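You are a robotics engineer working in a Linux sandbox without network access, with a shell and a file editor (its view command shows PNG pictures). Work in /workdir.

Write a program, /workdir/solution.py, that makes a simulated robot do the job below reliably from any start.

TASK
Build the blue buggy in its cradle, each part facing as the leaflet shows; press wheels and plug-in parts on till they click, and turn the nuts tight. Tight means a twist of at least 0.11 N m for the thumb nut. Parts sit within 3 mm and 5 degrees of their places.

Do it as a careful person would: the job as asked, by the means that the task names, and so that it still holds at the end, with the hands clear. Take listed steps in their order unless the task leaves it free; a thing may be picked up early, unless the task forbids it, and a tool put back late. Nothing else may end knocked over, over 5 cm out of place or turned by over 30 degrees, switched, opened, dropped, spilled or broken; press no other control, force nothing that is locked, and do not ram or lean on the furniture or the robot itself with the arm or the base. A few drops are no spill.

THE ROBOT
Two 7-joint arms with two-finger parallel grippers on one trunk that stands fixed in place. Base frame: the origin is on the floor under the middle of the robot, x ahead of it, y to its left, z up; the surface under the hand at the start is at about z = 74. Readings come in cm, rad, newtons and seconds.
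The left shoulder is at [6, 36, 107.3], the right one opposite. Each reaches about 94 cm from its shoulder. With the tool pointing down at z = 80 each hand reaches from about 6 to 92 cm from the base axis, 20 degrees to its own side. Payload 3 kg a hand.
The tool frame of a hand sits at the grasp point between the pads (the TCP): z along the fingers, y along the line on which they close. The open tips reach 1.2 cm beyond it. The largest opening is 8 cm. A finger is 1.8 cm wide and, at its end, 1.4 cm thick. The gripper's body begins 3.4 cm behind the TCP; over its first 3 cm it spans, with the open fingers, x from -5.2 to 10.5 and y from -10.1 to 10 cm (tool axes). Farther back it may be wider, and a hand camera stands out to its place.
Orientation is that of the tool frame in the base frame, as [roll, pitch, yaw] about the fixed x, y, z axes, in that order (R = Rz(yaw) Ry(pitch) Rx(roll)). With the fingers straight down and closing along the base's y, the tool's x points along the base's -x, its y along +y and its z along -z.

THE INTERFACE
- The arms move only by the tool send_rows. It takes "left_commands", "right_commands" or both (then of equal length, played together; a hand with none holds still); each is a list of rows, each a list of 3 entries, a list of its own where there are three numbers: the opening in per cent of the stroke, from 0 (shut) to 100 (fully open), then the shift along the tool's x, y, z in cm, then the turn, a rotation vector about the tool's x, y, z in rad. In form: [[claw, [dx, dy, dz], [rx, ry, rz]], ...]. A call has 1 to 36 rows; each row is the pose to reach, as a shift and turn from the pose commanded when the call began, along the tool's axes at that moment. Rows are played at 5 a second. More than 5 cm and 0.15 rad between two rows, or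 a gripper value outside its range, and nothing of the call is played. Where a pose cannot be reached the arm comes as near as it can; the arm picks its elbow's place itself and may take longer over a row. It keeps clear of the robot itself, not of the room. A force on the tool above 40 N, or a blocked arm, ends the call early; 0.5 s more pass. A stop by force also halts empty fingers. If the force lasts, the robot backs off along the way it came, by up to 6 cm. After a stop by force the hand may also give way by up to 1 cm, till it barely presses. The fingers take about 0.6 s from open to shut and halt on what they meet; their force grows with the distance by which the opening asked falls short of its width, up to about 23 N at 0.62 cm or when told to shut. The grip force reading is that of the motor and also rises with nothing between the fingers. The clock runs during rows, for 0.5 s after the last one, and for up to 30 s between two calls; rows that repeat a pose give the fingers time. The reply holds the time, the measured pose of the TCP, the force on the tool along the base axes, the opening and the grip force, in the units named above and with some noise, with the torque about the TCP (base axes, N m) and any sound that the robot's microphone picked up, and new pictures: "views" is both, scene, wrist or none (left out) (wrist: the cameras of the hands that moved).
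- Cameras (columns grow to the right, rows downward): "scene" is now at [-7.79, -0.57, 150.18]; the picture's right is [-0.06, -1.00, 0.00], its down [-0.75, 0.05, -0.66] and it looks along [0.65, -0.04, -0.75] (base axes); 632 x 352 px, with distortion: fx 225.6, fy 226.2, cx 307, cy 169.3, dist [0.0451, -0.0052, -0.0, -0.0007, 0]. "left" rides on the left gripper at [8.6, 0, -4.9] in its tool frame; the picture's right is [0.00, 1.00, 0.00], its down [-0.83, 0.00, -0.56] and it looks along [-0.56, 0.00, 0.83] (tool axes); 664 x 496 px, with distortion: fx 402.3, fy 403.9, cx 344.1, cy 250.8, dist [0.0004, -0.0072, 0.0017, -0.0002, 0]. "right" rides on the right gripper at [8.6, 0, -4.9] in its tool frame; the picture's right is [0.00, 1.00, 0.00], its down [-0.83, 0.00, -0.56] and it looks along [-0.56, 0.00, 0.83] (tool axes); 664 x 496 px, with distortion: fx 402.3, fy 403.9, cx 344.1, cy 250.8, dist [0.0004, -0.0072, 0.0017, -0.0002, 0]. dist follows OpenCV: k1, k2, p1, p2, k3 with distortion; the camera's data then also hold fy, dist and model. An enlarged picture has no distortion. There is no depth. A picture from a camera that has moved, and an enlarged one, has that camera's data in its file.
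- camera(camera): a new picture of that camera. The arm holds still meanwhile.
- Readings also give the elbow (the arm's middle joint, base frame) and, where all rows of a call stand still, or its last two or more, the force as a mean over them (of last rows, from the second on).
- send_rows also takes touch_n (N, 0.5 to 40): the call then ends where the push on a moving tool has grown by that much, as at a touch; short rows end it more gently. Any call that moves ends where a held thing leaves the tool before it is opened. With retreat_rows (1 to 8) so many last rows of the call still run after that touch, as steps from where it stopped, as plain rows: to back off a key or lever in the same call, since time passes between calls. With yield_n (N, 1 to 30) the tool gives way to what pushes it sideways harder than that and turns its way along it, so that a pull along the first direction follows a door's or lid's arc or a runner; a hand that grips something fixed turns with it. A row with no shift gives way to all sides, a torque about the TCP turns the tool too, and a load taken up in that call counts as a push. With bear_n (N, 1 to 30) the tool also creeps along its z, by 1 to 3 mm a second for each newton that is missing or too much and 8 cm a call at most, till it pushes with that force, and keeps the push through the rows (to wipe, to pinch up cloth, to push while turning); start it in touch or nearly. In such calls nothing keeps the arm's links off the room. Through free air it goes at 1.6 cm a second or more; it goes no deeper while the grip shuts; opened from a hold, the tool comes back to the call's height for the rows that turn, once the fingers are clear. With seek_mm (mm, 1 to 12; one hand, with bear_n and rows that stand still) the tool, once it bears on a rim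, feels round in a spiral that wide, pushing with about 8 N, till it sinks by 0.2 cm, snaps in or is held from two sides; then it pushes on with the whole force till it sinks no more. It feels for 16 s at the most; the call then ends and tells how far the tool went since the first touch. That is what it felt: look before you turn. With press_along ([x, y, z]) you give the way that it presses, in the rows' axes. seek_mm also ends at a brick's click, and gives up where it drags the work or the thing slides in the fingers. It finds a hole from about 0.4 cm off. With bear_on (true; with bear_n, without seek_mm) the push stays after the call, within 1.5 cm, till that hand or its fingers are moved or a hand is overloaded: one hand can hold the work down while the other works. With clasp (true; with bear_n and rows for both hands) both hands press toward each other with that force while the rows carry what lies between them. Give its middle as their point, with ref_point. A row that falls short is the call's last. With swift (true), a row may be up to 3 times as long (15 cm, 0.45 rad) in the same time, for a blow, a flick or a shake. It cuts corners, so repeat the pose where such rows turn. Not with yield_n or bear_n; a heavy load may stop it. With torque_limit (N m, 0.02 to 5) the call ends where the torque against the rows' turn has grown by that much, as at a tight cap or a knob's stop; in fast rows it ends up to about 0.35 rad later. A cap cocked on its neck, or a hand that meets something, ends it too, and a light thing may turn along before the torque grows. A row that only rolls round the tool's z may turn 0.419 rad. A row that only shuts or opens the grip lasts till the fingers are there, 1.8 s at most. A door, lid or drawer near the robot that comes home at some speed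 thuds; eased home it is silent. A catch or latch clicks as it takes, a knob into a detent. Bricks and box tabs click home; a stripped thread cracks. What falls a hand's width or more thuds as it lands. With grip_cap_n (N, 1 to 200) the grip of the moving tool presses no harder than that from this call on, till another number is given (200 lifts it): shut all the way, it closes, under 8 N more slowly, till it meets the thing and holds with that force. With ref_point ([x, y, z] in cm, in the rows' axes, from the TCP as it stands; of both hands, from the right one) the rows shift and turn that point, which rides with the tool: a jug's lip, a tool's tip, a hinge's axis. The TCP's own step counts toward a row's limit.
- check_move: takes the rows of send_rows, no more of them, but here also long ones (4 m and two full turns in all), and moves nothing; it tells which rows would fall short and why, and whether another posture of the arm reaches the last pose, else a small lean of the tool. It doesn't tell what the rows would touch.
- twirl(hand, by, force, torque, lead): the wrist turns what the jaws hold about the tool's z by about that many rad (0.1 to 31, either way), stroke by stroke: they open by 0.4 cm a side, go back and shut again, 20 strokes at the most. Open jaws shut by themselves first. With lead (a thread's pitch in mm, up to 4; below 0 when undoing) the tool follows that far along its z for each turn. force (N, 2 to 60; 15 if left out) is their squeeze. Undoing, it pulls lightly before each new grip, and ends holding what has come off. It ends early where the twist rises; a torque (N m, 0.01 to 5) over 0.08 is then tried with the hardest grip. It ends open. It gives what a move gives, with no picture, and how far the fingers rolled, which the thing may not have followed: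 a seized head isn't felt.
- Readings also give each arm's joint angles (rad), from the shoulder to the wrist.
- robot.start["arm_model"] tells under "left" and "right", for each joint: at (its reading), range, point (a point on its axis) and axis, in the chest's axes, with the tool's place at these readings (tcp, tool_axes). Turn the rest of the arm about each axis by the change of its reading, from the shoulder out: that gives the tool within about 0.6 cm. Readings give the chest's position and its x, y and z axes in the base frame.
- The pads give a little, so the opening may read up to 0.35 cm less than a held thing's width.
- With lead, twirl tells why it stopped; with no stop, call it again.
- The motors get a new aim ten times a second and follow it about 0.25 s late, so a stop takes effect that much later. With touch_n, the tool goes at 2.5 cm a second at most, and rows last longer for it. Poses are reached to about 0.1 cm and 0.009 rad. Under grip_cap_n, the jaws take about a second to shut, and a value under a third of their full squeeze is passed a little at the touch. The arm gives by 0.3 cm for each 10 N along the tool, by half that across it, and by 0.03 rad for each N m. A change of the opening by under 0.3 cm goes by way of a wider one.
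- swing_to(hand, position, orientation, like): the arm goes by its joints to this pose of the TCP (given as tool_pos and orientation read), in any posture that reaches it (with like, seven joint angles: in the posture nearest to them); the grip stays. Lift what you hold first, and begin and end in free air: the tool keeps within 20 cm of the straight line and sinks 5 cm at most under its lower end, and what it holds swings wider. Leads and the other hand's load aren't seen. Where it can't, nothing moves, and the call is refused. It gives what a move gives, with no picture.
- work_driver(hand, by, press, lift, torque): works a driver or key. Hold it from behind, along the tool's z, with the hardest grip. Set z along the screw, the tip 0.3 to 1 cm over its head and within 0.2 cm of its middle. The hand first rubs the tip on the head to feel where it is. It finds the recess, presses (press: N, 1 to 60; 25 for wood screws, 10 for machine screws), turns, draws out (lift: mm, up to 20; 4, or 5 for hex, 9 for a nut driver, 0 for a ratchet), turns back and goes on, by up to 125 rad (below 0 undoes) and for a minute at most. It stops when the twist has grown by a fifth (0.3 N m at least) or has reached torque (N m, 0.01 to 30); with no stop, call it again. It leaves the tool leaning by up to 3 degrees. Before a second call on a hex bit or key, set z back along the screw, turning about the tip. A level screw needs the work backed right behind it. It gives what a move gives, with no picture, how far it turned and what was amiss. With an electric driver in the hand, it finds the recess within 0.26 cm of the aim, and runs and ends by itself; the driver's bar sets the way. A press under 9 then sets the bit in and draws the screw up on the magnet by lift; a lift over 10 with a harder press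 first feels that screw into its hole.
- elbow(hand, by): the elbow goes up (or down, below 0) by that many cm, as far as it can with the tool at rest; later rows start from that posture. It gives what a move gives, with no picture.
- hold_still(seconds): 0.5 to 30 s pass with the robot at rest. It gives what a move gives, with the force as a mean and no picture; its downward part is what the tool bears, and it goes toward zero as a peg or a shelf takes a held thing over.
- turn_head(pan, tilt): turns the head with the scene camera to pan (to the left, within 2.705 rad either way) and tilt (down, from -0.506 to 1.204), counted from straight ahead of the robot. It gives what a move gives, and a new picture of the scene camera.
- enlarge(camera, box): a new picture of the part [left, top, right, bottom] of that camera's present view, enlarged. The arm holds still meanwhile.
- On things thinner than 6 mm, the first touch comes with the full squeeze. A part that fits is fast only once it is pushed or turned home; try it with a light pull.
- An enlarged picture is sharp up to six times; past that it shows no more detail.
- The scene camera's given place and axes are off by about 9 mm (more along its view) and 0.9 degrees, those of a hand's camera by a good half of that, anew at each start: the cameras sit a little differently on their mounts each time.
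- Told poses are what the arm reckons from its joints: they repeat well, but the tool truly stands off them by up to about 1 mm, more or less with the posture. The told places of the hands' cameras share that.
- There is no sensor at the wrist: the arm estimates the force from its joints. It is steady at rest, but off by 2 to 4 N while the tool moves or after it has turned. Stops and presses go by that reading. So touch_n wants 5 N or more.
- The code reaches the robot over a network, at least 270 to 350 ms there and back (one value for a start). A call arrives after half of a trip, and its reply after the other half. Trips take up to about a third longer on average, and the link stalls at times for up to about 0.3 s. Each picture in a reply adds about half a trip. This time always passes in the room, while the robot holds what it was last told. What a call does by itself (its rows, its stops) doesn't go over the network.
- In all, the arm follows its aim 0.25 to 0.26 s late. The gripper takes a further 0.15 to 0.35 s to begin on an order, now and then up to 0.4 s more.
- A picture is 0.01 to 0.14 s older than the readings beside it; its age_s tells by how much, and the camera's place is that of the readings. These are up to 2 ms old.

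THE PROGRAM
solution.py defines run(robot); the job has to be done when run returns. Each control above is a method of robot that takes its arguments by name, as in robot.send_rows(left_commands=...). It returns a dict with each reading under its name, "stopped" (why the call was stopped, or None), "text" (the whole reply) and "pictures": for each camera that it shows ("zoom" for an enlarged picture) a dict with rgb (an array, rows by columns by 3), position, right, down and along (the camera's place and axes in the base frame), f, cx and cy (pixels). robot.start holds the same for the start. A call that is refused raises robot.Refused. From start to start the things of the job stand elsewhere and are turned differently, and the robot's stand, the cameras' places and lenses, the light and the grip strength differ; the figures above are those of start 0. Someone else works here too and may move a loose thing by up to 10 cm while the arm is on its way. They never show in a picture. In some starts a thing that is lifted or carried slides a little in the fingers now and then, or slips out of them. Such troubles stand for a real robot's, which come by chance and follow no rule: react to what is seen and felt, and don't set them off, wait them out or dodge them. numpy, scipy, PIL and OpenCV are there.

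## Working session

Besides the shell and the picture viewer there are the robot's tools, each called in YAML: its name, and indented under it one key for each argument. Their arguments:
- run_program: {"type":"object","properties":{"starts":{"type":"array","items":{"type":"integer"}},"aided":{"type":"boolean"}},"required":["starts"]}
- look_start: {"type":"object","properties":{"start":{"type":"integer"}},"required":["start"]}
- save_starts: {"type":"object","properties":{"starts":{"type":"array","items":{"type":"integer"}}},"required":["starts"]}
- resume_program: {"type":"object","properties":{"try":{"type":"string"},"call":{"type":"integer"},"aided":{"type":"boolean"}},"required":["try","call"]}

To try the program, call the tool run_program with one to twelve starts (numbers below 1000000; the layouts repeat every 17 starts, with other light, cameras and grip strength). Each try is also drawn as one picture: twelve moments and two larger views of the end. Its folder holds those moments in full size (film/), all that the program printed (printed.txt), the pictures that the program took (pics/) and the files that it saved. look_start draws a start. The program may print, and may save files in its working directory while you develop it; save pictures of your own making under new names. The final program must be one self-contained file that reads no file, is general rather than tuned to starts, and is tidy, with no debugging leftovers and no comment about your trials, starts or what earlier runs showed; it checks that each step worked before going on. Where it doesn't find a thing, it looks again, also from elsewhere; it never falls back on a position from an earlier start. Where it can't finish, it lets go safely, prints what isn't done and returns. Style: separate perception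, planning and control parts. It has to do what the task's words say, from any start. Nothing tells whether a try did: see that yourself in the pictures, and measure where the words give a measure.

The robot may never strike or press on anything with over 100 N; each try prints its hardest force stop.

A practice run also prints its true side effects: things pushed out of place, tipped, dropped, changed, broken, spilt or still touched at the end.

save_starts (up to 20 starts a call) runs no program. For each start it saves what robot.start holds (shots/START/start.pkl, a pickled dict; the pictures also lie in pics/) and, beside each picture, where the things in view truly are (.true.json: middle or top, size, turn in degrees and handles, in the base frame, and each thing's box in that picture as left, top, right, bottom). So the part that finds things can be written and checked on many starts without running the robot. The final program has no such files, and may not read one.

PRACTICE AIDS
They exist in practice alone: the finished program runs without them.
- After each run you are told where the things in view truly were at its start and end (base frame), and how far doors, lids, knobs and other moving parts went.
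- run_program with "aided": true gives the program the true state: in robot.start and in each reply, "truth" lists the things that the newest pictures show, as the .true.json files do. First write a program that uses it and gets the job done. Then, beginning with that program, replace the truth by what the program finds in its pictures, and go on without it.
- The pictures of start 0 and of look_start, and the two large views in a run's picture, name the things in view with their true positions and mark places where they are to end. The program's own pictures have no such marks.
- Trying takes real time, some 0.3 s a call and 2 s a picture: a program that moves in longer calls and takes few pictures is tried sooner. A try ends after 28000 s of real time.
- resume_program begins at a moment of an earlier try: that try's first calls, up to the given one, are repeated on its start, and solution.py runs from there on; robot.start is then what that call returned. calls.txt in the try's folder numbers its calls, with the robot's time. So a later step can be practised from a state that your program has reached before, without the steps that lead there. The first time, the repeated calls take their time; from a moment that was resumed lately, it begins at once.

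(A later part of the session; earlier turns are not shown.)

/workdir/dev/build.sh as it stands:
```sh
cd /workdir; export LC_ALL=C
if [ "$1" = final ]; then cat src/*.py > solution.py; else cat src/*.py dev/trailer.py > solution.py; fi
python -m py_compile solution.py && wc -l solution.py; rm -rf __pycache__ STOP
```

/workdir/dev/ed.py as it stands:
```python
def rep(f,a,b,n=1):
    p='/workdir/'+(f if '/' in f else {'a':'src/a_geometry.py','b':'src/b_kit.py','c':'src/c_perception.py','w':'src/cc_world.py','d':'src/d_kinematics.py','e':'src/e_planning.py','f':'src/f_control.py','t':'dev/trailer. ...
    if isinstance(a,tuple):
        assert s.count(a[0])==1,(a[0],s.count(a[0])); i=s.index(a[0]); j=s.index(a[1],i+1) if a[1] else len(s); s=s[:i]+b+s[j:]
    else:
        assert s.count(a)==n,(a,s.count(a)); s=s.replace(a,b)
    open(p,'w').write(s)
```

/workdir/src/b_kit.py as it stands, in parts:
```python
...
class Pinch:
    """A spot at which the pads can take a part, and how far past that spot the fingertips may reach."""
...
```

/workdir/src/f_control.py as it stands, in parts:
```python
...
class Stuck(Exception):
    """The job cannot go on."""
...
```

```bash
cd /workdir && sed -n 78,195p src/c_perception.py; cat src/cc_world.py
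```

```text
        paints.append(shape.paints[depths[chosen].argmin(1)])
        areas.append(size.prod() * len(hits) / len(rays))
    return np.float32(points), np.array(paints), np.array(areas)


class View:
    """One picture, freed of distortion, with its camera's pose and the hand in front of it."""

    CELL = 4

    def __init__(self, picture, mount_error=np.eye(4), hand=()):
        self.focal, self.centre, self.hand = picture['f'], np.float32([picture['cx'], picture['cy']]), list(hand)
        self.rgb = picture['rgb']
        self.size = np.array(self.rgb.shape[1::-1])
        if 'dist' in picture:
            bent, straight = (np.array([[self.focal, 0, self.centre[0]], [0, f, self.centre[1]], [0, 0, 1]])
                              for f in (picture['fy'], self.focal))
            maps = cv2.initUndistortRectifyMap(bent, np.array(picture['dist']), None, straight, self.size, cv2.CV_32F)
            self.rgb = cv2.remap(self.rgb, *maps, cv2.INTER_CUBIC, borderMode=cv2.BORDER_REPLICATE)
        axes = Rotation.from_matrix(np.c_[picture['right'], picture['down'], picture['along']])
        self.told = pose(axes.as_matrix(), picture['position'])
        self.pose = self.told @ mount_error
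        self.radiance = cv2.GaussianBlur((np.float32(self.rgb) / 100) ** 1.6, (0, 0), 0.8)
        self.tints = self.depth = self.backdrop = None

    @property
    def eye(self):
        return self.pose[:3, 3]

    def local(self, points):
        return (points - self.eye) @ self.pose[:3, :3]

    def pixels(self, local):
        return self.centre + self.focal * local[..., :2] / np.maximum(local[..., 2:], 0.1)

    def project(self, points):
        return self.pixels(self.local(points))

    def contains(self, pixels, border=0):
        inside = (pixels >= border) & (pixels < self.size - 1 - border)
        return inside[..., 0] & inside[..., 1]

    def expect(self, bodies):
        """Works out how well the known bodies explain each pixel, and how far away they are."""
        cells = np.stack(np.meshgrid(*(np.arange(1.5, n, self.CELL) for n in self.size)), -1)
        rays = unit(np.insert((cells - self.centre) / self.focal, 2, 1, -1)) @ self.pose[:3, :3].T
        depth, paint = (a.reshape(rays.shape[:2]) for a in first_hits(bodies, self.eye, rays.reshape(-1, 3)))
        hand = cv2.erode(first_hits(self.hand, self.eye, rays.reshape(-1, 3))[0].reshape(depth.shape), None, iterations=3)
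        paint[hand < depth] = -1
        self.depth = np.minimum(depth, hand) * (rays @ self.pose[:3, 2])
        if self.tints is None:
            self.tints = self.read_tints(paint)
        paint, table = np.uint8(paint % (len(PAINTS) + 1)), likelihoods()
        low, high = cv2.erode(paint, None), cv2.dilate(paint, None)
        blend = np.where(low == high, paint, PAINT_NAMES.index('steel'))
        nearby = [table[self.tints, cv2.resize(p, self.size, interpolation=cv2.INTER_NEAREST)] for p in (paint, low, high, blend)]
        self.backdrop = np.max(nearby, 0) + 0.015 * table[self.tints, -1]

    def read_tints(self, paint):
        """The tint of each pixel, with the light that falls on the nearby mat or wood taken out."""
        colour = cv2.GaussianBlur(np.float32(self.rgb) + 2, (0, 0), 0.8)
        coarse, paint = np.log(colour[2::self.CELL, 2::self.CELL][2::5, 2::5]), paint[2::5, 2::5]
        light = np.full(coarse.shape, np.nan, np.float32)
        for name in 'mat', 'wood':
            shown = paint == PAINT_NAMES.index(name)
            light[shown] = coarse[shown] - log_colour(name)
        known = np.isfinite(light[..., 0])
        if known.sum() < 20:
            light[:] = np.median(coarse) + np.log(MAT_COLOUR)
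        else:
            width = int(np.clip(0.5 * self.focal / np.median(self.depth[2::5, 2::5][known]), 5, 21)) | 1
            usual = np.median(light[known], 0)
            light[~(np.ptp(light - usual, axis=2) < 0.25)] = usual
            light = ndimage.median_filter(light, (width, width, 1))
        red, green, blue = cv2.split(colour / cv2.resize(np.exp(cv2.blur(light, (3, 3))), self.size))
        total = red + green + blue
        values = np.log(total / 3), (red - green) / total, (green - blue) / total
        steps = [np.rint((v - t[0]) / (t[1] - t[0])).astype(int) for v, t in zip(values, TINT_TICKS)]
        return np.int32(np.ravel_multi_index(steps, [len(t) for t in TINT_TICKS], mode='clip'))

    def evidence(self, local, paints):
        """From -1 to 1, how much likelier these paints are at these points than the known bodies; 0 if hidden."""
        pixels = self.pixels(local)
        inside = self.contains(pixels)
        u, v = (np.int32(pixels[..., k] + 0.5) * inside for k in (0, 1))
        ours, theirs = likelihoods()[self.tints[v, u], paints], self.backdrop[v, u]
        shown = inside & (local[..., 2] < self.depth[v // self.CELL, u // self.CELL] + 0.3)
        return shown * (ours - theirs) / (ours + theirs)

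    def shows(self, point):
        return bool(self.evidence(self.local(point), 0))

    def find_edges(self, pixels, normals, reach):
        """How far along each normal the likeliest edge lies (pixels), and how clear it is (0 to 1)."""
        step = max(0.5, reach / 10)
        offsets = np.arange(-14, 15) * step
        lines = pixels[:, None] + normals[:, None] * offsets[:, None]
        profile = sum(cv2.remap(self.radiance, np.float32(lines + aside * normals[:, None, ::-1] * [1, -1]), None,
                                cv2.INTER_LINEAR, borderMode=cv2.BORDER_REPLICATE) for aside in (-1.5, 0, 1.5)) / 3
        jump = np.linalg.norm(profile[:, 4:] + profile[:, 3:-1] - profile[:, 1:-3] - profile[:, :-4], axis=2)
        before, here, after, offsets = jump[:, :-2], jump[:, 1:-1], jump[:, 2:], offsets[3:-3]
        contrast = here ** 2 / (0.02 + profile[:, 3:-3].mean(2))
        clarity = ((here > before) & (here >= after)) * contrast / (contrast + 0.03)
        best = np.arange(len(pixels)), (clarity * np.exp(-(offsets / reach) ** 2)).argmax(1)
        fine = 0.5 * (before - after)[best] / np.minimum((before - 2 * here + after)[best], -1e-9)
        return offsets[best[1]] + step * np.clip(fine, -0.5, 0.5), clarity[best]


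def outline(body, view, others):
    """Points on the edges of a body that a view should show, and the directions of these edges."""
    eye = apply(inverse(body.pose), view.eye)
    points, tangents = shown_edges(body.shape, eye, min(0.3, 5 * np.linalg.norm(eye) / view.focal))
    points, tangents = apply(body.pose, points), tangents @ body.pose[:3, :3].T
    depth = first_hits(others + view.hand, view.eye, unit(points - view.eye))[0]
    shown = view.contains(view.project(points), 5) & (depth > np.linalg.norm(points - view.eye, axis=1) - 0.1)
    return points[shown], tangents[shown]




def find_chassis(view):
    """The rough pose of the chassis in a picture of the whole table."""
    ahead = shift((50, 0, TABLE_HEIGHT - TABLE_LEVEL))
    view.expect([Body(TABLE, ahead), Body(BOARD, ahead)])
    view.expect([Body(TABLE, ahead)])
    board = search_level(BOARD, ahead, [view], (18, 22, 0.2))
    view.expect([Body(TABLE, board), Body(BOARD, board)])
    return search_level(CHASSIS, shift(board[:3, 3]), [view], (5, 5, 0.05))


def nearest_twin(kind, T, other):
    """Among the poses that are the same as T for this kind of part, the one nearest to another."""
    twins = T @ kind.twins
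    twin = twins[np.einsum('nij,ij->n', twins[:, :3, :3], other[:3, :3]).argmax()]
    if len(twins) < len(ROUND):
        return twin
    return nudged(other, np.r_[twin[:3, 3] - other[:3, 3], aligning(other[:3, 2], twin[:3, 2])])


def mismatch(kind, a, b):
    """The distance and the angle between two poses of a part, whatever its symmetry."""
    middle = shift(kind.shape.middle)
    return apart(nearest_twin(kind, a, b) @ middle, b @ middle)


class World:
    """What the robot knows: the board with its cradle, the leaflet, the buggy so far and the loose parts."""

    POOR, FAIR, GOOD = 0.35, 0.55, 0.8

    def __init__(self, chassis):
        self.board = chassis
        self.buggy = [Body(CHASSIS, chassis)]
        self.filled = []
        self.leaflet = [Body(LEAFLET, chassis @ shift((18, 12 * s, TABLE_LEVEL)) @ LEAFLET_LEAN) for s in SIDES]
        self.loose = []

    @property
    def chassis(self):
        return self.buggy[0].pose

    def fixtures(self):
        return [Body(shape, self.board) for shape in (TABLE, BOARD, CRADLE, PEGS)] + self.leaflet

    def bodies(self, without=None):
        return [body for body in self.fixtures() + self.buggy + self.loose if body is not without]

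    def parts(self, kind):
        return [part for part in self.loose if part.kind is kind]

    def open_seats(self, kind):
        return [seat for seat in kind.seats if not any(seat is other for other in self.filled)]

    def fill(self, kind, seat):
        self.filled.append(seat)
        self.buggy.append(Part(kind.shape, self.chassis @ seat, kind))

    def outward(self, kind, seat):
        return self.chassis[:3, :3] @ kind.outward(seat)

    def hindrances(self, kind, seats):
        """The loose parts that lie on the buggy, or where a part of this kind has to pass to reach these seats."""
        way = [Body(kind.shape, shift(out * self.outward(kind, seat)) @ self.chassis @ seat)
               for seat in seats for out in (0, kind.travel + 0.7)]
        return [part for part in self.loose if max(overlap(part, body) for body in self.buggy + way) > -0.4]

    def free_spot(self, radius, side, without=None):
        """A point on one side of the board, clear of the wheels' way, where a part of that radius has most room."""
        local = [(x, y * side, BOARD_LEVEL) for x in np.linspace(radius - 14, 13 - radius, 12)
                 for y in np.linspace(12, 32 - radius, 12) if y > min(18 + radius, 22) or abs(x + 3) > 3 + radius]
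        spots = apply(self.board, local)
        free = np.min([body.distance(spots + Z) + (body.shape is PEGS) for body in self.bodies(without)[2:]]
                      + [radius + (body.distance(spots + 5 * Z) - 4) / 2 for body in self.buggy + self.leaflet[:1]], 0)
        return spots[np.argmax(np.minimum(free, radius + 4) - 0.08 * np.hypot(spots[:, 0] - 45, spots[:, 1]))]

    def find_board(self, views):
        jig = [Body(BOARD, self.board), Body(CRADLE, self.board)]
        fit_edges(jig, views, self.buggy + self.loose, 0.5, (0.3, 0.3, 0.03, 1e-3, 1e-3, 0.02))
        self.board = jig[0].pose

    def find_leaflet(self, views):
        for view in views:
            view.expect([Body(TABLE, shift(-4 * Z) @ self.board), Body(BOARD, self.board), *self.buggy])
        behind = self.board @ shift((24, 0, TABLE_LEVEL)) @ LEAFLET_LEAN
        sheet = Body(LEAFLET, search_level(LEAFLET_FOOT, behind, views, (8, 25, 0.25)))
        fit_edges([sheet], views, self.buggy, 2.5, (2, 2, 0.02, 1e-3, 1e-3, 0.1))
        self.leaflet = [sheet, Body(LEAFLET_BASE, sheet.pose @ inverse(LEAFLET_LEAN))]

    def prepare(self, views, without=None):
        """Tells the views what is known, and gives the known bodies and their relief."""
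        known = self.bodies(without)
        for view in views:
            view.expect(known)
        return Relief(known, self.board[:3, 3]), known

    def missing(self, kind):
        return len(self.open_seats(kind)) - len(self.parts(kind))

    def take_stock(self, views):
        """Looks in the views for all parts that are not accounted for, the large kinds first."""
        for kind in sorted(KINDS, key=lambda kind: -appearance(kind.shape)[2].mean()):
            tried, parts = [], []
            for least in self.GOOD, 0.7, self.FAIR:
                if self.missing(kind):
                    relief, known = self.prepare(views)
                    spots = [spot for spot in relief.spots(kind, views)
                             if all(np.linalg.norm(spot - other) > 1 for other in tried)][:self.missing(kind) + 2]
                    tried += spots
                    parts += [recognise(kind, spot, views, relief, known) for spot in spots]
                for part in sorted(parts, key=lambda part: -part.quality):
                    if self.missing(kind) and part.quality > least and all(overlap(part, body) < 0.4 for body in self.bodies()):
                        self.loose.append(part)
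                        parts.remove(part)

    def forget_absent(self, views):
        """Drops the loose parts at whose places the views show something else."""
        for view in views:
            view.expect(self.fixtures() + self.buggy)
        for part in list(self.loose):
            seeing = [view for view in views if view.shows(part.middle)]
            if len(seeing) > 1 and judge(replace(part), seeing, self.bodies(part), slack=(0.1, 0.03)).quality < self.POOR:
                self.loose.remove(part)

    def examine(self, part, views):
        """Finds a loose part anew in close views, and drops it if it is not there."""
        if not views:
            return
        relief, known = self.prepare(views, part)
        found = max(recognise(part.kind, part.middle, views, relief, known),
                    judge_lying(part.kind, part.pose, views, relief, known), key=lambda part: part.quality)
        part.pose, part.quality, part.examined = found.pose, found.quality, True
        if part.quality < self.FAIR:
            self.loose.remove(part)

    def confirm(self, part, view):
        """Refines a loose part's pose by a view from just over it, and tells whether it lies as was thought."""
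        relief, known = self.prepare([view], part)
        slack = LEVEL_SLACK if part.level else (0.15, 0.04)
        same = judge(replace(part), [view], known, reach=0.3, slack=slack)
        rival = recognise(part.kind, part.middle, [view], relief, known)
        distance, angle = mismatch(part.kind, rival.pose, same.pose)
        if rival.quality > same.quality + 0.03 and (distance > 0.6 or angle > 0.4):
            part.pose = rival.pose
            return False
        if rival.quality > same.quality + 0.1 and rival.level and part.level:
            same = rival
        if same.quality < self.FAIR - 0.1:
            return False
        part.pose = nearest_twin(part.kind, same.pose, part.pose)
        return True

    def follow_buggy(self, views, others=()):
        """Refits the buggy, which has play in its cradle and may drag the board along.

        It gives False if the views have a fair sight of its place, and it is not there.
        """
        others = [Body(CRADLE, self.board), *self.loose, *others]
        level = shift(Z * (self.board[2, 3] - self.chassis[2, 3])) @ levelled(CHASSIS, self.chassis)

        def placed(T):
            return [Body(body.shape, T @ inverse(self.chassis) @ body.pose) for body in self.buggy]

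        def fitted(T):
            bodies = placed(T)
            fit = fit_edges(bodies, views, others, 0.25, (0.15, 0.15, 0.06, 0.002, 0.002, 0.02))
            return fit.agreement - max(0, abs(bodies[0].pose[2, 3] - level[2, 3]) - 0.15), bodies

        poses, bodies = stirred(level, 0 * Z, level_steps((1.3, 1.3, 0.05))), placed(level)
        scores, in_sight = -0.03 * np.linalg.norm(poses[:, :2, 3] - level[:2, 3], axis=1), 0
        for view in views:
            edges = np.vstack([np.hstack(outline(body, view, [b for b in bodies + others if b is not body])) for body in bodies])
            in_sight += len(edges)
            if len(edges):
                local = np.c_[apply(inverse(level), edges[:, :3]), edges[:, 3:] @ level[:3, :3]]
                scores += Sketch(view, edges[:, :3].mean(0), 14).score(CHASSIS, poses, local[::2])
        firm, pushed = fitted(level), fitted(poses[scores.argmax()])
        hidden = in_sight < 150
        agreement, bodies = pushed if pushed[0] > firm[0] + 0.04 and not hidden else firm
        if agreement > self.POOR:
            for body, found in zip(self.buggy, bodies):
                body.pose = found.pose
            offset = step_between(self.board, self.chassis) * [1, 1, 0, 0, 0, 1]
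            play = np.repeat([0.35, 0.05], 3)
            self.board = nudged(self.board, offset - np.clip(offset, -play, play))
        return agreement > self.POOR or hidden

    def find_held(self, part, tool, view):
        """The part as it sits in the fingers, between whose pads it may have slid or turned."""
        view.expect(self.bodies())
        axes = tool[:3, :3]
        firm = judge(replace(part), [view], [], reach=0.25, slack=(0.08, 0.1, 0.08, 0.015, 0.015, 0.015), axes=axes)
        poses = stirred(part.pose, part.shape.middle, np.array(
            [np.r_[axes @ (x, 0, z), axes @ (0, angle, 0)]
             for x, z, angle in itertools.product(np.linspace(-1.5, 1.5, 11), np.linspace(-0.9, 1.2, 8), np.linspace(-0.9, 0.9, 13))]))
        rate = rating(part.shape, part.middle, [view])
        slid = [judge(replace(part, pose=T), [view], [], reach=0.3, slack=(0.4, 0.1, 0.4, 0.03, 0.2, 0.03), axes=axes)
                for T in (part.pose, *poses[np.argsort(-rate(poses))[:3]])]
        found = max(firm, *slid, key=lambda found: found.quality - (found is not firm) * (
            0.04 + np.dot(mismatch(part.kind, found.pose, part.pose), (0.07, 0.25))))
        return replace(found, pose=nearest_twin(part.kind, found.pose, part.pose))

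    def find_seated(self, kind, seat, views):
        """The part that has just been put on a seat."""
        known = self.prepare(views)[1]
        home, proud = (judge(Part(kind.shape, self.chassis @ shift(out * kind.outward(seat)) @ seat, kind), views, known,
                             reach=0.35, slack=(0.2, 0.05)) for out in (0, 0.45))
        return proud if proud.quality > home.quality + 0.03 else home
```

```bash
cd /workdir && cat src/e_planning.py
```

```text
@functools.cache
def hand_points(least, most):
    """Rows of a point on the hand and the room it needs, with the fingers sweeping between two gaps."""
    rows = [np.c_[PALM.skin, np.full(len(PALM.skin), 0.45)]]
    for z, side in itertools.product(np.linspace(1.2, -3.4, 12), SIDES):
        x, y = np.meshgrid(np.linspace(-0.9, 0.9, 6), np.linspace(least / 2, most / 2 + finger_thickness(z), 6))
        rim = (z > 1) | (np.abs(x) == x.max()) | (y == y.min()) | (y == y.max())
        rows.append(np.c_[x[rim], side * y[rim], np.tile([z, 0.1], (rim.sum(), 1))])
    return np.vstack(rows)


def room(tool, points, bodies, limits=(-1, 4)):
    """The least distance from points on the hand to the bodies, in multiples of what they need, within limits."""
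    least, needs, points = limits[1], points[:, 3], tool[:3, :3] @ points[:, :3].T + tool[:3, 3:]
    poses = np.array([body.pose for body in bodies])
    corners = poses[:, :3, :3] @ [body.shape.corners.T for body in bodies] + poses[:, :3, 3:]
    gaps = np.maximum(corners.min(2) - points.max(1), points.min(1) - corners.max(2)).max(1)
    for k in np.flatnonzero(gaps < least * needs.max()):
        shape, local = bodies[k].shape, poses[k, :3, :3].T @ (points - poses[k, :3, 3:])
        near = np.maximum(shape.low[:, None] - local, local - shape.high[:, None]).max(0) < least * needs
        if near.any():
            least = min(least, (shape.distance(local.T[near]) / needs[near]).min())
            if least < limits[0]:
                return limits[0]
    return least


@dataclass(eq=False)
class Grip:
    """A tool pose in a part's axes."""
    pose: np.ndarray
    width: float
    cost: float = 0.0


@functools.cache
def grips(kind):
    """All the ways to hold a part, but for those that its symmetry gives."""
    found, part = [], [Body(kind.shape, np.eye(4))]
    for pinch, side in itertools.product(kind.pinches, SIDES if len(kind.twins) == 1 else [1]):
        closing, approach = side * pinch.axis, Y if pinch.axis[2] else -Z
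        square = pose(np.c_[np.cross(closing, approach), closing, approach], pinch.centre)
        pads = [np.array(list(itertools.product(np.linspace(-0.75, 0.75, 11), [s * pinch.width / 2], np.linspace(-0.9, 1.05, 14))))
                for s in SIDES]
        for step in range(32):
            anchors = [(0, bite, pinch.bites[0] - bite) for bite in pinch.bites]
            anchors += [(0.55 * s, 0.33, 0.5) for s in SIDES if step % 8 in (2, 3, 4, 5, 6)]
            for aside, bite, cost in anchors:
                T = square @ turn(Y * step * np.pi / 16) @ shift((aside, 0, bite - 1.2))
                if (room(T, hand_points(pinch.width + 0.3, pinch.width + 0.7), part) >= 1
                        and all(np.sum(kind.shape.distance(apply(T, pad)) < 0.08) > 1 for pad in pads)):
                    found.append(Grip(T, pinch.width, pinch.cost + cost))
    return found


def pinch_at(skin, x, tip):
    """The bounds in y between which pads at x, with their tips at that z, would hold these points firmly, or None."""
    inner, outer = (skin[(np.abs(skin[:, 0] - x) < 0.9 + margin) & (skin[:, 2] < tip + margin)] for margin in (-0.25, 0.15))
    bounds = outer[:, 1].min(), outer[:, 1].max()
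    first, second = (inner[np.abs(inner[:, 1] - bound) < 0.04, ::2] for bound in bounds)
    askew = np.linalg.norm(first[:, None] - second, axis=2).min(initial=np.inf)
    return bounds if askew < 0.15 * np.ptp(bounds) and 0.6 < np.ptp(bounds) < 7 else None


def makeshift_grips(part):
    """Holds from above at any edge or corner of a part, good enough to lift it out of a tight place."""
    found, axes = [], np.concatenate((part.pose @ part.kind.twins)[:, :3, :3], 1).T
    axes = np.unique(np.r_[axes, -axes].round(3), axis=0)
    for closing, lean in itertools.product(unit(axes[np.abs(axes[:, 2]) < 0.3]), np.radians(range(-45, 50, 15))):
        approach = unit(closing[2] * closing - Z)
        frame = pose(np.c_[np.cross(closing, approach), closing, approach], part.middle) @ turn(lean * Y)
        skin = apply(inverse(frame), part.skin)
        for x, bite in itertools.product(np.linspace(skin[:, 0].min() - 0.3, skin[:, 0].max() + 0.3, 9), (1.4, 0.95, 0.6, 0.35)):
            tip = skin[np.abs(skin[:, 0] - x) < 0.9, 2].min() + bite
            if bounds := pinch_at(skin, x, tip):
                tool = frame @ shift((x, np.mean(bounds), tip - 1.2))
                found.append(Grip(inverse(part.pose) @ tool, round(np.ptp(bounds), 1), 0.3 * abs(x) + 0.3 / bite))
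    return found


@dataclass(eq=False)
class Stance:
    """A hand at a tool pose, the arm's posture there, and how far the fingers open. It is false if there is none."""
    hand: str = None
    tool: np.ndarray = None
    joints: np.ndarray = None
    cost: float = np.inf
    grip: Grip = None
    opening: float = 8.0

    def __bool__(self):
        return bool(np.isfinite(self.cost))


class Access:
    """The ways in which one hand can take or leave a part at any one of several poses."""

    TAKING, LEAVING = (1.4, 0.7), (0.9, 0.45)

    def __init__(self, planner, hand, poses, holds, obstacles, costs=0.0, part=None, seat=None, sideways=0 * Z):
        self.planner, self.hand, self.holds, self.obstacles, self.part, self.seat = planner, hand, holds, obstacles, part, seat
        self.plays, self.sideways = self.TAKING if part else self.LEAVING, sideways
        self.tools = np.asarray(poses)[None] @ np.array([grip.pose for grip in holds])[:, None]
        lean = np.arccos(np.clip(-self.tools[..., 2, 2], -1, 1))
        level, low_camera = np.abs(self.tools[..., 2, 1]) < 0.65, np.maximum(0, -self.tools[..., 2, 0])
        self.costs = np.where((lean < 72 * DEG) & level, lean ** 2 + low_camera ** 2 + costs, np.inf)
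        self.bounds = self.costs.min(1)
        self.joints, self.unsolved = np.zeros((*self.costs.shape, 7)), np.isfinite(self.costs)
        self.best = functools.cache(self.choose)

    def solve(self, index):
        """Works out the arm's postures for one of the grips, and for its neighbours in the same go."""
        rows, columns = np.nonzero(self.unsolved)
        batch = np.argsort(np.abs(rows - index))[:120]
        batch = rows[batch], columns[batch]
        self.joints[batch], strain = self.planner.postures(self.hand, self.tools[batch])
        lifts = self.planner.linkages[self.hand].descend(shift(6 * Z) @ self.tools[batch], self.joints[batch], quick=True)[1]
        self.costs[batch] += strain + np.where(lifts, 0, 1.5 if self.part else np.inf)
        self.unsolved[batch] = False

    def choose(self, index):
        """The best stance for one of the grips."""
        if self.unsolved[index].any():
            self.solve(index)
        grip, tools, costs, best = self.holds[index], self.tools[index], self.costs[index], Stance()
        for k in np.argsort(costs):
            for rank, play in enumerate(self.plays):
                if costs[k] + 0.4 * rank < best.cost - 0.05:
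                    opening = min(8, grip.width + play)
                    free = self.free_way(tools[k], hand_points(grip.width + 0.1, opening))
                    cost = costs[k] + 0.4 * rank + 0.12 * (4 - free) ** 2
                    if free > 1 and cost < best.cost and self.planner.eased(self.hand, above(tools[k], 7), self.joints[index, k]):
                        best = Stance(self.hand, tools[k], self.joints[index, k], cost, grip, opening)
        return best

    def free_way(self, tool, points):
        """The least room that the hand has at a pose and on its way out and up from there."""
        free, out = 4, shift(self.sideways) @ tool
        for T in [tool] + [above(out, height) for height in (0, 2, 5) if height or self.sideways.any()]:
            if free > 1:
                free = room(T, points, self.obstacles, (1, free))
        return free


def above(tool, distance):
    """The pose that far up from a tool pose, going square to the line on which the fingers close."""
    return shift(distance * unit(Z - tool[2, 1] * tool[:3, 1])) @ tool


@dataclass
class Move:
    """A part's way from where it lies to a seat, or to a free spot if there is no seat."""
    part: Part = None
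    take: Stance = None
    leave: Stance = None
    seat: np.ndarray = None
    cost: float = np.inf
    give: Stance = None
    receive: Stance = None

    def __bool__(self):
        return self.part is not None


class Planner:
    """Chooses grips, postures, viewpoints and routes."""

    # The straight stretch over which two hands come together and part again.
    RUN_UP = 11.0

    def __init__(self, start, world):
        self.linkages = {hand: Linkage(start, hand) for hand in HANDS}
        self.world, self.tried, self.rests = world, [], {}
        self.rests = {hand: self.resting(hand) for hand in HANDS}

    def obstacles(self, without=None):
        return [Body(SURROUNDS, self.world.board)] + self.world.bodies(without)

    def limb_room(self, hand, joints):
        """For rows of joint angles, how far the middle of the arm stays from tall things."""
        limbs = self.linkages[hand].limbs(joints)
        tall = [Body(TRUNK, np.eye(4)), Body(SURROUNDS, self.world.board), *self.world.leaflet]
        tall += [Body(HAND_BOUNDS, rest.tool) for rest in self.rests.values() if rest.hand != hand]
        return np.min([body.distance(limbs.reshape(-1, 3)).reshape(limbs.shape[:2]) for body in tall], (0, 2))

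    def postures(self, hand, tools):
        """Joint angles for tool poses, with costs that grow near walls and near poses that were tried before."""
        joints, costs = self.linkages[hand].solve(tools)
        free = self.limb_room(hand, joints)
        costs += np.where(free < 8, np.inf, 0.2 * np.maximum(0, 12 - free))
        costs += 0.03 * np.maximum(0, -HANDS[hand] * tools[:, 1, 3] - 8)
        for tried in self.tried:
            if tried.hand == hand:
                costs += 2 * np.exp(-np.sum(((tools - tried.tool) * [2, 2, 2, 0.4]) ** 2, (-2, -1)))
        return joints, costs

    def takings(self, parts, makeshift=False):
        holds = [makeshift_grips(part) if makeshift else grips(part.kind) for part in parts]
        return [Access(self, hand, part.pose @ part.kind.twins[:1 if makeshift else None], some, self.obstacles(part), part=part)
                for part, some in zip(parts, holds) if some for hand in HANDS]

    def hold_on(self, part):
        """The easiest stance in which a hand holds a part where it is."""
        stances = [take.best(k) for take in self.takings([part]) for k in np.argsort(take.bounds)[:40]]
        return min(stances, key=lambda stance: stance.cost + stance.grip.cost if stance else np.inf)

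    def seating(self, hand, kind, seat, without):
        access = Access(self, hand, self.world.chassis @ seat @ kind.twins, grips(kind), self.obstacles(without),
                        seat=seat, sideways=self.world.outward(kind, seat) * [1.5, 1.5, 0])
        if kind.joint == 'screws':
            askew = [grip.pose[2, 2] > -np.cos(8 * DEG) for grip in grips(kind)]
            access.costs[askew] = access.bounds[askew] = np.inf
        return access

    def setting_down(self, hand, kind, holds=None, without=None, turned=np.eye(4), side=None, lift=0):
        """Access to the freest spot on one side of the board, for a part that is to stand there, upright or turned."""
        spot, poses, costs = self.world.free_spot(kind.shape.radius, side or HANDS[hand], without) + lift * Z, [], []
        tilts = [0 * X] + [22.5 * DEG * axis for axis in (X, -X, Y, -Y) if kind.squat]
        others = [body for body in self.world.buggy + self.world.loose if body is not without]
        for tilt, spin in itertools.product(tilts, spins(12)):
            T = spin @ turn(tilt) @ turned @ shift(-kind.shape.middle)
            poses.append(shift(spot - Z * apply(T, kind.shape.skin)[:, 2].min()) @ T)
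            crowding = 2 - room(poses[-1], np.insert(kind.shape.skin, 3, 0.3, 1), others, (-1, 2))
            costs.append(2 * np.linalg.norm(tilt) + crowding ** 2)
        return Access(self, hand, poses, holds or grips(kind), self.obstacles(without), costs)

    def way_down(self, hand, load, grip):
        """A stance in which a hand gets rid of its load: upright if it can, and from as low as it can."""
        hanging = replace(load, pose=pose((OVER @ inverse(grip.pose))[:3, :3]))
        turns = np.eye(4), lying(hanging), lying(load), hanging.pose
        for lift, turned in itertools.product((0, 0.5, 1.2, 2.5), turns):
            stances = (self.setting_down(hand, load.kind, [grip], None, turned, side, lift).best(0) for side in SIDES)
            if stance := cheapest(stances):
                return stance
        return Stance()

    def carry(self, takes, leaves, active=None):
        """The best move in which one hand takes a part and leaves it."""
        queue, best = [], Move()
        for take, leave in itertools.product(takes, leaves):
            if take.hand == leave.hand:
                extras = np.array([grip.cost + 0.15 * (take.hand != active) for grip in take.holds])
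                bounds = take.bounds + leave.bounds + extras
                queue += [(bounds[k], extras[k], k, take, leave) for k in np.flatnonzero(np.isfinite(bounds))]
        for bound, extra, k, take, leave in sorted(queue, key=lambda entry: entry[0]):
            if bound > 0.7 * best.cost - 0.2:
                break
            cost = extra + leave.best(k).cost
            if cost + take.bounds[k] < best.cost and cost + take.best(k).cost < best.cost:
                best = Move(take.part, take.best(k), leave.best(k), leave.seat, cost + take.best(k).cost)
        return best

    def to_free_spot(self, takes, side=None, upright=False):
        return cheapest([Move()] + [
            self.carry([take], [self.setting_down(take.hand, take.part.kind, take.holds, take.part,
                                                  np.eye(4) if upright else lying(take.part), side)]) for take in takes])

    def out_of_the_way(self, parts):
        """A move that brings one of these parts to a free spot, by whatever grip."""
        return self.to_free_spot(self.takings(parts)) or self.to_free_spot(self.takings(parts, makeshift=True))

    def from_hand_to_hand(self, takes, leaves):
        """A move in which one hand takes a part and the other leaves it."""
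        for take, leave in itertools.product(takes, leaves):
            if take.hand == leave.hand:
                continue
            firsts = [stance for stance in map(take.best, range(len(take.holds))) if stance.cost < 4]
            seconds = [stance for stance in map(leave.best, range(len(leave.holds) * bool(firsts))) if stance.cost < 4]
            twins = take.part.kind.twins
            pairs = [(a.cost + a.grip.cost + b.cost + b.grip.cost + 4 * facing[2, 2], a, b, facing)
                     for a, b in itertools.product(firsts, seconds)
                     for facing in inverse(a.grip.pose) @ twins[::max(1, len(twins) // 8)] @ b.grip.pose if facing[2, 2] < 0.05]
            for cost, a, b, facing in sorted(pairs, key=lambda pair: pair[0])[:8000]:
                giving = [Body(fingers(a.grip.width), np.eye(4)), Body(fingers(a.grip.width + 1), np.eye(4)), Body(PALM, np.eye(4))]
                points = hand_points(b.grip.width, b.grip.width + 1.2)
                if all(room(facing @ shift(-back * Z), points, giving, (1.5, 2)) > 1.5 for back in (0, 2, 5)):
                    give, receive = self.meeting(a, b, facing)
                    if give:
                        return Move(take.part, a, b, leave.seat, cost, give, receive)
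        return Move()

    def meeting(self, take, leave, facing):
        """Stances in mid air at which the taker stands to the giver as facing says."""
        side, giver, taker = HANDS[take.hand], self.linkages[take.hand], self.linkages[leave.hand]
        place = shift((min(48, self.world.board[0, 3] + 3), 0, TABLE_HEIGHT + 31))
        tools = np.concatenate([place @ turn(-side * heading * Z) @ turn((np.pi / 2 + dip) * Y) @ spins(16)
                                for heading in np.radians([25, 50, 70, 90]) for dip in np.radians([4, 22, 45])])
        (first, a), (second, b) = self.postures(take.hand, tools), self.postures(leave.hand, tools @ facing)
        back = shift(-self.RUN_UP * Z)
        parting = giver.descend(tools @ back, first, quick=True)[1] & taker.descend(tools @ facing @ back, second, quick=True)[1]
        limbs = giver.limbs(first)[:, None] - taker.limbs(second)[:, :, None]
        costs = (a + b + np.where(parting, 0, np.inf) + 0.3 * np.maximum(0, 22 - np.linalg.norm(limbs, axis=-1).min((1, 2)))
                 + 5 * np.maximum(0, (tools @ facing)[:, :3, 2] * [-1, -side, 1]).sum(1)
                 + tools[:, 2, 1] ** 4 + (tools @ facing)[:, 2, 1] ** 4)
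        k = costs.argmin()
        return (Stance(take.hand, tools[k], first[k], costs[k], take.grip, take.grip.width + 1),
                Stance(leave.hand, tools[k] @ facing, second[k], costs[k], leave.grip, min(8, leave.grip.width + 1.2)))

    def onward(self, parts, seats, active=None):
        """The simplest move that brings one of these like parts to one of the seats, or nearer to that."""
        kind, takes = parts[0].kind, self.takings(parts)
        leaves = [self.seating(hand, kind, seat, parts[0] if len(parts) == 1 else None) for seat in seats for hand in HANDS]
        direct = self.carry(takes, leaves, active)
        if direct.cost < 6:
            return direct
        standing = {side: Part(kind.shape, shift(self.world.free_spot(kind.shape.radius, side) - Z * kind.shape.low[2]), kind)
                    for side in SIDES}
        costs = {side: self.carry(self.takings([there]), leaves).cost + 0.03 * np.linalg.norm(parts[0].middle - there.middle)
                 for side, there in standing.items()}
        side = min(costs, key=costs.get)
        if costs[side] >= direct.cost - 2:
            return direct
        return (self.to_free_spot(takes, side, upright=True)
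                or self.from_hand_to_hand(takes, leaves + [self.setting_down(hand, kind) for hand in HANDS])
                or direct or self.to_free_spot(takes, side))

    def clearing(self, parts, seats):
        """A move that takes away a loose part which keeps the hands from these parts or from their seats."""
        bare = copy.copy(self)
        bare.world = copy.copy(self.world)
        bare.world.loose = []
        move = bare.onward(parts[:1], seats)
        stances = [stance for stance in (move.take, move.leave) if stance]
        return self.out_of_the_way([part for part in self.world.loose if part is not move.part and any(
            room(stance.tool, hand_points(stance.grip.width, stance.opening), [part]) < 2 for stance in stances)])

    def next_move(self, parts, seats, active=None):
        """What to do next for one kind of part. What lies on the buggy or before a seat comes first."""
        kind = parts[0].kind
        hindrances = self.world.hindrances(kind, seats)
        parts = [part for part in parts if part in hindrances][:1] or parts
        return (self.out_of_the_way([part for part in hindrances if part.kind is not kind])
                or self.onward(parts, seats, active) or self.clearing(parts, seats) or self.out_of_the_way(parts))

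    def viewpoint(self, hand, target, heading, elevation, distance, leeway=1.0):
        """A stance from which the hand's camera looks at a point about as asked, and sees it."""
        tools, costs = [], []
        for aside, up, back in itertools.product(np.arange(-6, 6) * 30 * DEG, (0, 12 * DEG, -10 * DEG), (0, 6)):
            aim = turn((heading + aside) * Z) @ turn((np.pi / 2 + elevation + up) * Y) @ turn(np.pi / 2 * Z)
            tools.append(shift(target) @ aim @ shift(-(distance + back) * Z) @ inverse(CAMERA_MOUNT))
            costs.append((aside / leeway) ** 2 + 2 * abs(up) + back / 15)
        tools = np.array(tools)
        joints, strain = self.postures(hand, tools)
        others = [body for body in self.world.bodies() if body.distance(target[None])[0] > 0.4]
        sight = unit((tools @ CAMERA_MOUNT)[:, :3, 3] - target)
        costs = strain + costs + 2 * (first_hits(others, target, sight)[0] < distance)
        for k in np.argsort(costs)[:np.isfinite(costs).sum()]:
            if room(tools[k], hand_points(8, 8) + [0, 0, 0, 2.5], self.obstacles()) >= 1:
                return Stance(hand, tools[k], joints[k], costs[k])
        return Stance()

    def resting(self, hand):
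        """A stance out of the other arm's way."""
        tools = np.array([shift((31, y * HANDS[hand], TABLE_HEIGHT + 44)) @ turn(np.pi * Y) for y in (47, 43, 39, 35, 31)])
        joints, costs = self.postures(hand, tools)
        free = Body(SURROUNDS, self.world.board).distance(tools[:, :3, 3])
        k = np.argmin(costs + 0.3 * np.arange(len(tools)) + np.maximum(0, 17 - free))
        return Stance(hand, tools[k], joints[k], costs[k])

    def aloft(self, tool, points):
        """The tool pose, raised if need be till these points on the hand are well over the parts and the buggy."""
        points = apply(tool, points[:, :3])
        top = max(body.corners[:, 2].max() for body in self.world.buggy + self.world.loose)
        over_buggy = np.abs(points[:, :2] - self.world.chassis[:2, 3]).max(1) < 11
        return shift(Z * np.max(np.where(over_buggy, top + 2.5, self.world.board[2, 3] + 3.3) - points[:, 2], initial=0)) @ tool

    def eased(self, hand, tool, joints):
        """A stance at a tool pose, near the given posture. It leans away from the shoulder if the folded arm needs that."""
        linkage = self.linkages[hand]
        axis = unit(np.cross(Z, tool[:3, 3] - linkage.points[0]))
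        tools = stirred(tool, 0 * Z, np.outer(np.radians(range(0, 40, 6)), np.r_[0, 0, 0, axis]))
        joints, reached = linkage.descend(tools, np.tile(joints, (len(tools), 1)), quick=True)
        k = reached.argmax()
        return Stance(hand, tools[k], joints[k], 0 if reached[k] else np.inf)

    def swings(self, hand, start, goal, points, obstacles):
        """Postures along the direct swing to a goal, or None if these points on the hand or the arm would not pass."""
        path = np.linspace(start, goal, 5 + 2 * int(np.abs(goal - start) @ [4, 4, 3, 3, 2, 2, 1.5]))
        tools, limb_room = self.linkages[hand].forward(path)[0], self.limb_room(hand, path)
        if limb_room.min() < min(7, limb_room[0] - 0.5, limb_room[-1] - 0.5):
            return None
        wide = points + [0, 0, 0, 1.7]
        least = min(1, *(room(tool, wide, obstacles) - 0.15 for tool in tools[[0, -1]]))
        if any(room(tool, wide, obstacles, (-1, 1)) < least for tool in tools[1:-1]):
            return None

        def legs(first, last):
            tips = tools[first:last + 1, :3, 3]
            line = np.linspace(tips[0], tips[-1], len(tips))
            if np.abs(tips - line).max() < 12 and tips[:, 2].min() > line[:, 2].min() - 3.5:
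                return [path[last]]
            return legs(first, (first + last) // 2) + legs((first + last) // 2, last)

        return legs(0, len(path) - 1)

    def route(self, hand, start, goal, points, others):
        """Postures by which an arm swings to a goal, by way of higher or nearer poses if need be, or None."""
        linkage, obstacles = self.linkages[hand], self.obstacles() + others
        if direct := self.swings(hand, start, goal, points, obstacles):
            return direct
        guesses = np.linspace(start, goal, 3)[[1, 0, 2]]
        ends = linkage.forward(guesses)[0]
        ends[0, :3, 3] = ends[1:, :3, 3].mean(0)
        hub = np.array([38, 15 * HANDS[hand], TABLE_HEIGHT + 32])
        detours = [shift(offset) @ tool for tool in ends
                   for offset in (6 * Z, (-12, 0, 4), (-8, 8, 4), (-8, -8, 4), *np.outer((0.3, 0.6, 1), hub - tool[:3, 3]))]
        vias, reached = linkage.descend(np.array(detours), np.repeat(guesses, len(detours) // 3, 0))
        lifted = linkage.descend(shift(15 * Z) @ ends[1:2], start[None], quick=True)[0]
        unvisited, routes = dict(enumerate([*vias[reached], *lifted])), [[start]]
        for route in routes:
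            for key, via in list(unvisited.items()):
                if there := self.swings(hand, route[-1], via, points, obstacles):
                    if onward := self.swings(hand, unvisited.pop(key), goal, points, obstacles):
                        return route[1:] + there + onward
                    routes.append(route + there)
        return None


def cheapest(options):
    return min(options, key=lambda option: option.cost)


def lying(part):
    """The turn of a part as it would lie flat, the same way up as now."""
    twin = max(part.kind.twins, key=lambda twin: np.abs((part.pose @ twin)[2, :3]).max())
    return pose(levelled(part.shape, part.pose @ twin)[:3, :3]) @ twin.T
```

```bash
cd /workdir && python - <<'EOF'
import sys; sys.path.insert(0,'dev')
from ed import rep
rep('b',"""    lettering is the height of the print on the sides of a part that has no other up and down.
""","""    lettering is the height of the print on the sides of a part that has no other up and down.
    squeeze (N) is the grip in which it clicks: loose enough that it follows its catch, and pulls out nothing under it.
""")
rep('b',"""    thread: float = 0.0
""","""    thread: float = 0.0
    squeeze: float = 18.0
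""")
rep('b',"""Pinch((0, 0, 0.35), Y, 1.16, (0.25,), 0.2)],
         0.6, 'clicks'),""","""Pinch((0, 0, 0.35), Y, 1.16, (0.25,), 0.2)],
         0.6, 'clicks', squeeze=8),""")
rep('f',"""    # With this squeeze (N) a part can follow its catch as it clicks, and does not pull out what it is plugged into.
    PLUG_SQUEEZE = 18
""","")
rep('f',"(0.45, 11, self.PLUG_SQUEEZE)","(0.45, 11, kind.squeeze + 3 * harder)")
rep('f',"grip_cap_n=self.PLUG_SQUEEZE","grip_cap_n=part.kind.squeeze")
EOF
sh dev/build.sh; sed -n 495,505p runs/030_start42/calls.txt | cut -c1-250; ls runs/030_start42 runs/030_start42/film; du -sh runs; df -h /workdir | tail -1
```

```text
2300 solution.py
495 1363.6 s send_rows
496 1365.4 s send_rows
497 1369.9 s swing_to
498 1370.3 s camera
499 1372.5 s send_rows
500 1372.9 s camera
501 1377.8 s send_rows
502 1379.6 s send_rows
503 1381.7 s send_rows
504 1382.0 s camera
505 1388.0 s swing_to
runs/030_start42:
calls.txt
film
film.png
log.txt
pics
printed.txt
rec.pkl
solution.py

runs/030_start42/film:
00_0s.png
01_38s.png
02_106s.png
03_156s.png
04_226s.png
05_338s.png
06_497s.png
07_698s.png
08_972s.png
09_1159s.png
10_1364s.png
11_1536s.png
7.1G	runs
/dev/vda        252G  8.6G   73G  11% /
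```

```bash
cd /workdir && python - <<'EOF'
import sys; sys.path.insert(0,'dev')
from ed import rep
rep('f',"""        world, places, reason = self.world, [], 'it takes too many moves'
""","""        world, places = self.world, []
""")
rep('f',"""                reason = trouble
""","""                print(f'Setback: {trouble}.')
""")
rep('f',"""        raise Stuck(reason)
""","""        raise Stuck(f'the {kind.name} takes too many tries')
""")
rep('f',"""        parts = [part for part in self.world.buggy[:0:-1] if part.kind.joint == 'clicks']
""","""        print('Setback: something popped loose.')
        parts = [part for part in self.world.buggy[:0:-1] if part.kind.joint == 'clicks']
""")
rep('f',"print('Something popped loose, and was not heard to click again.')","print('What popped loose was not heard to click again.')")
EOF
sh dev/build.sh
```

```text
2301 solution.py
```

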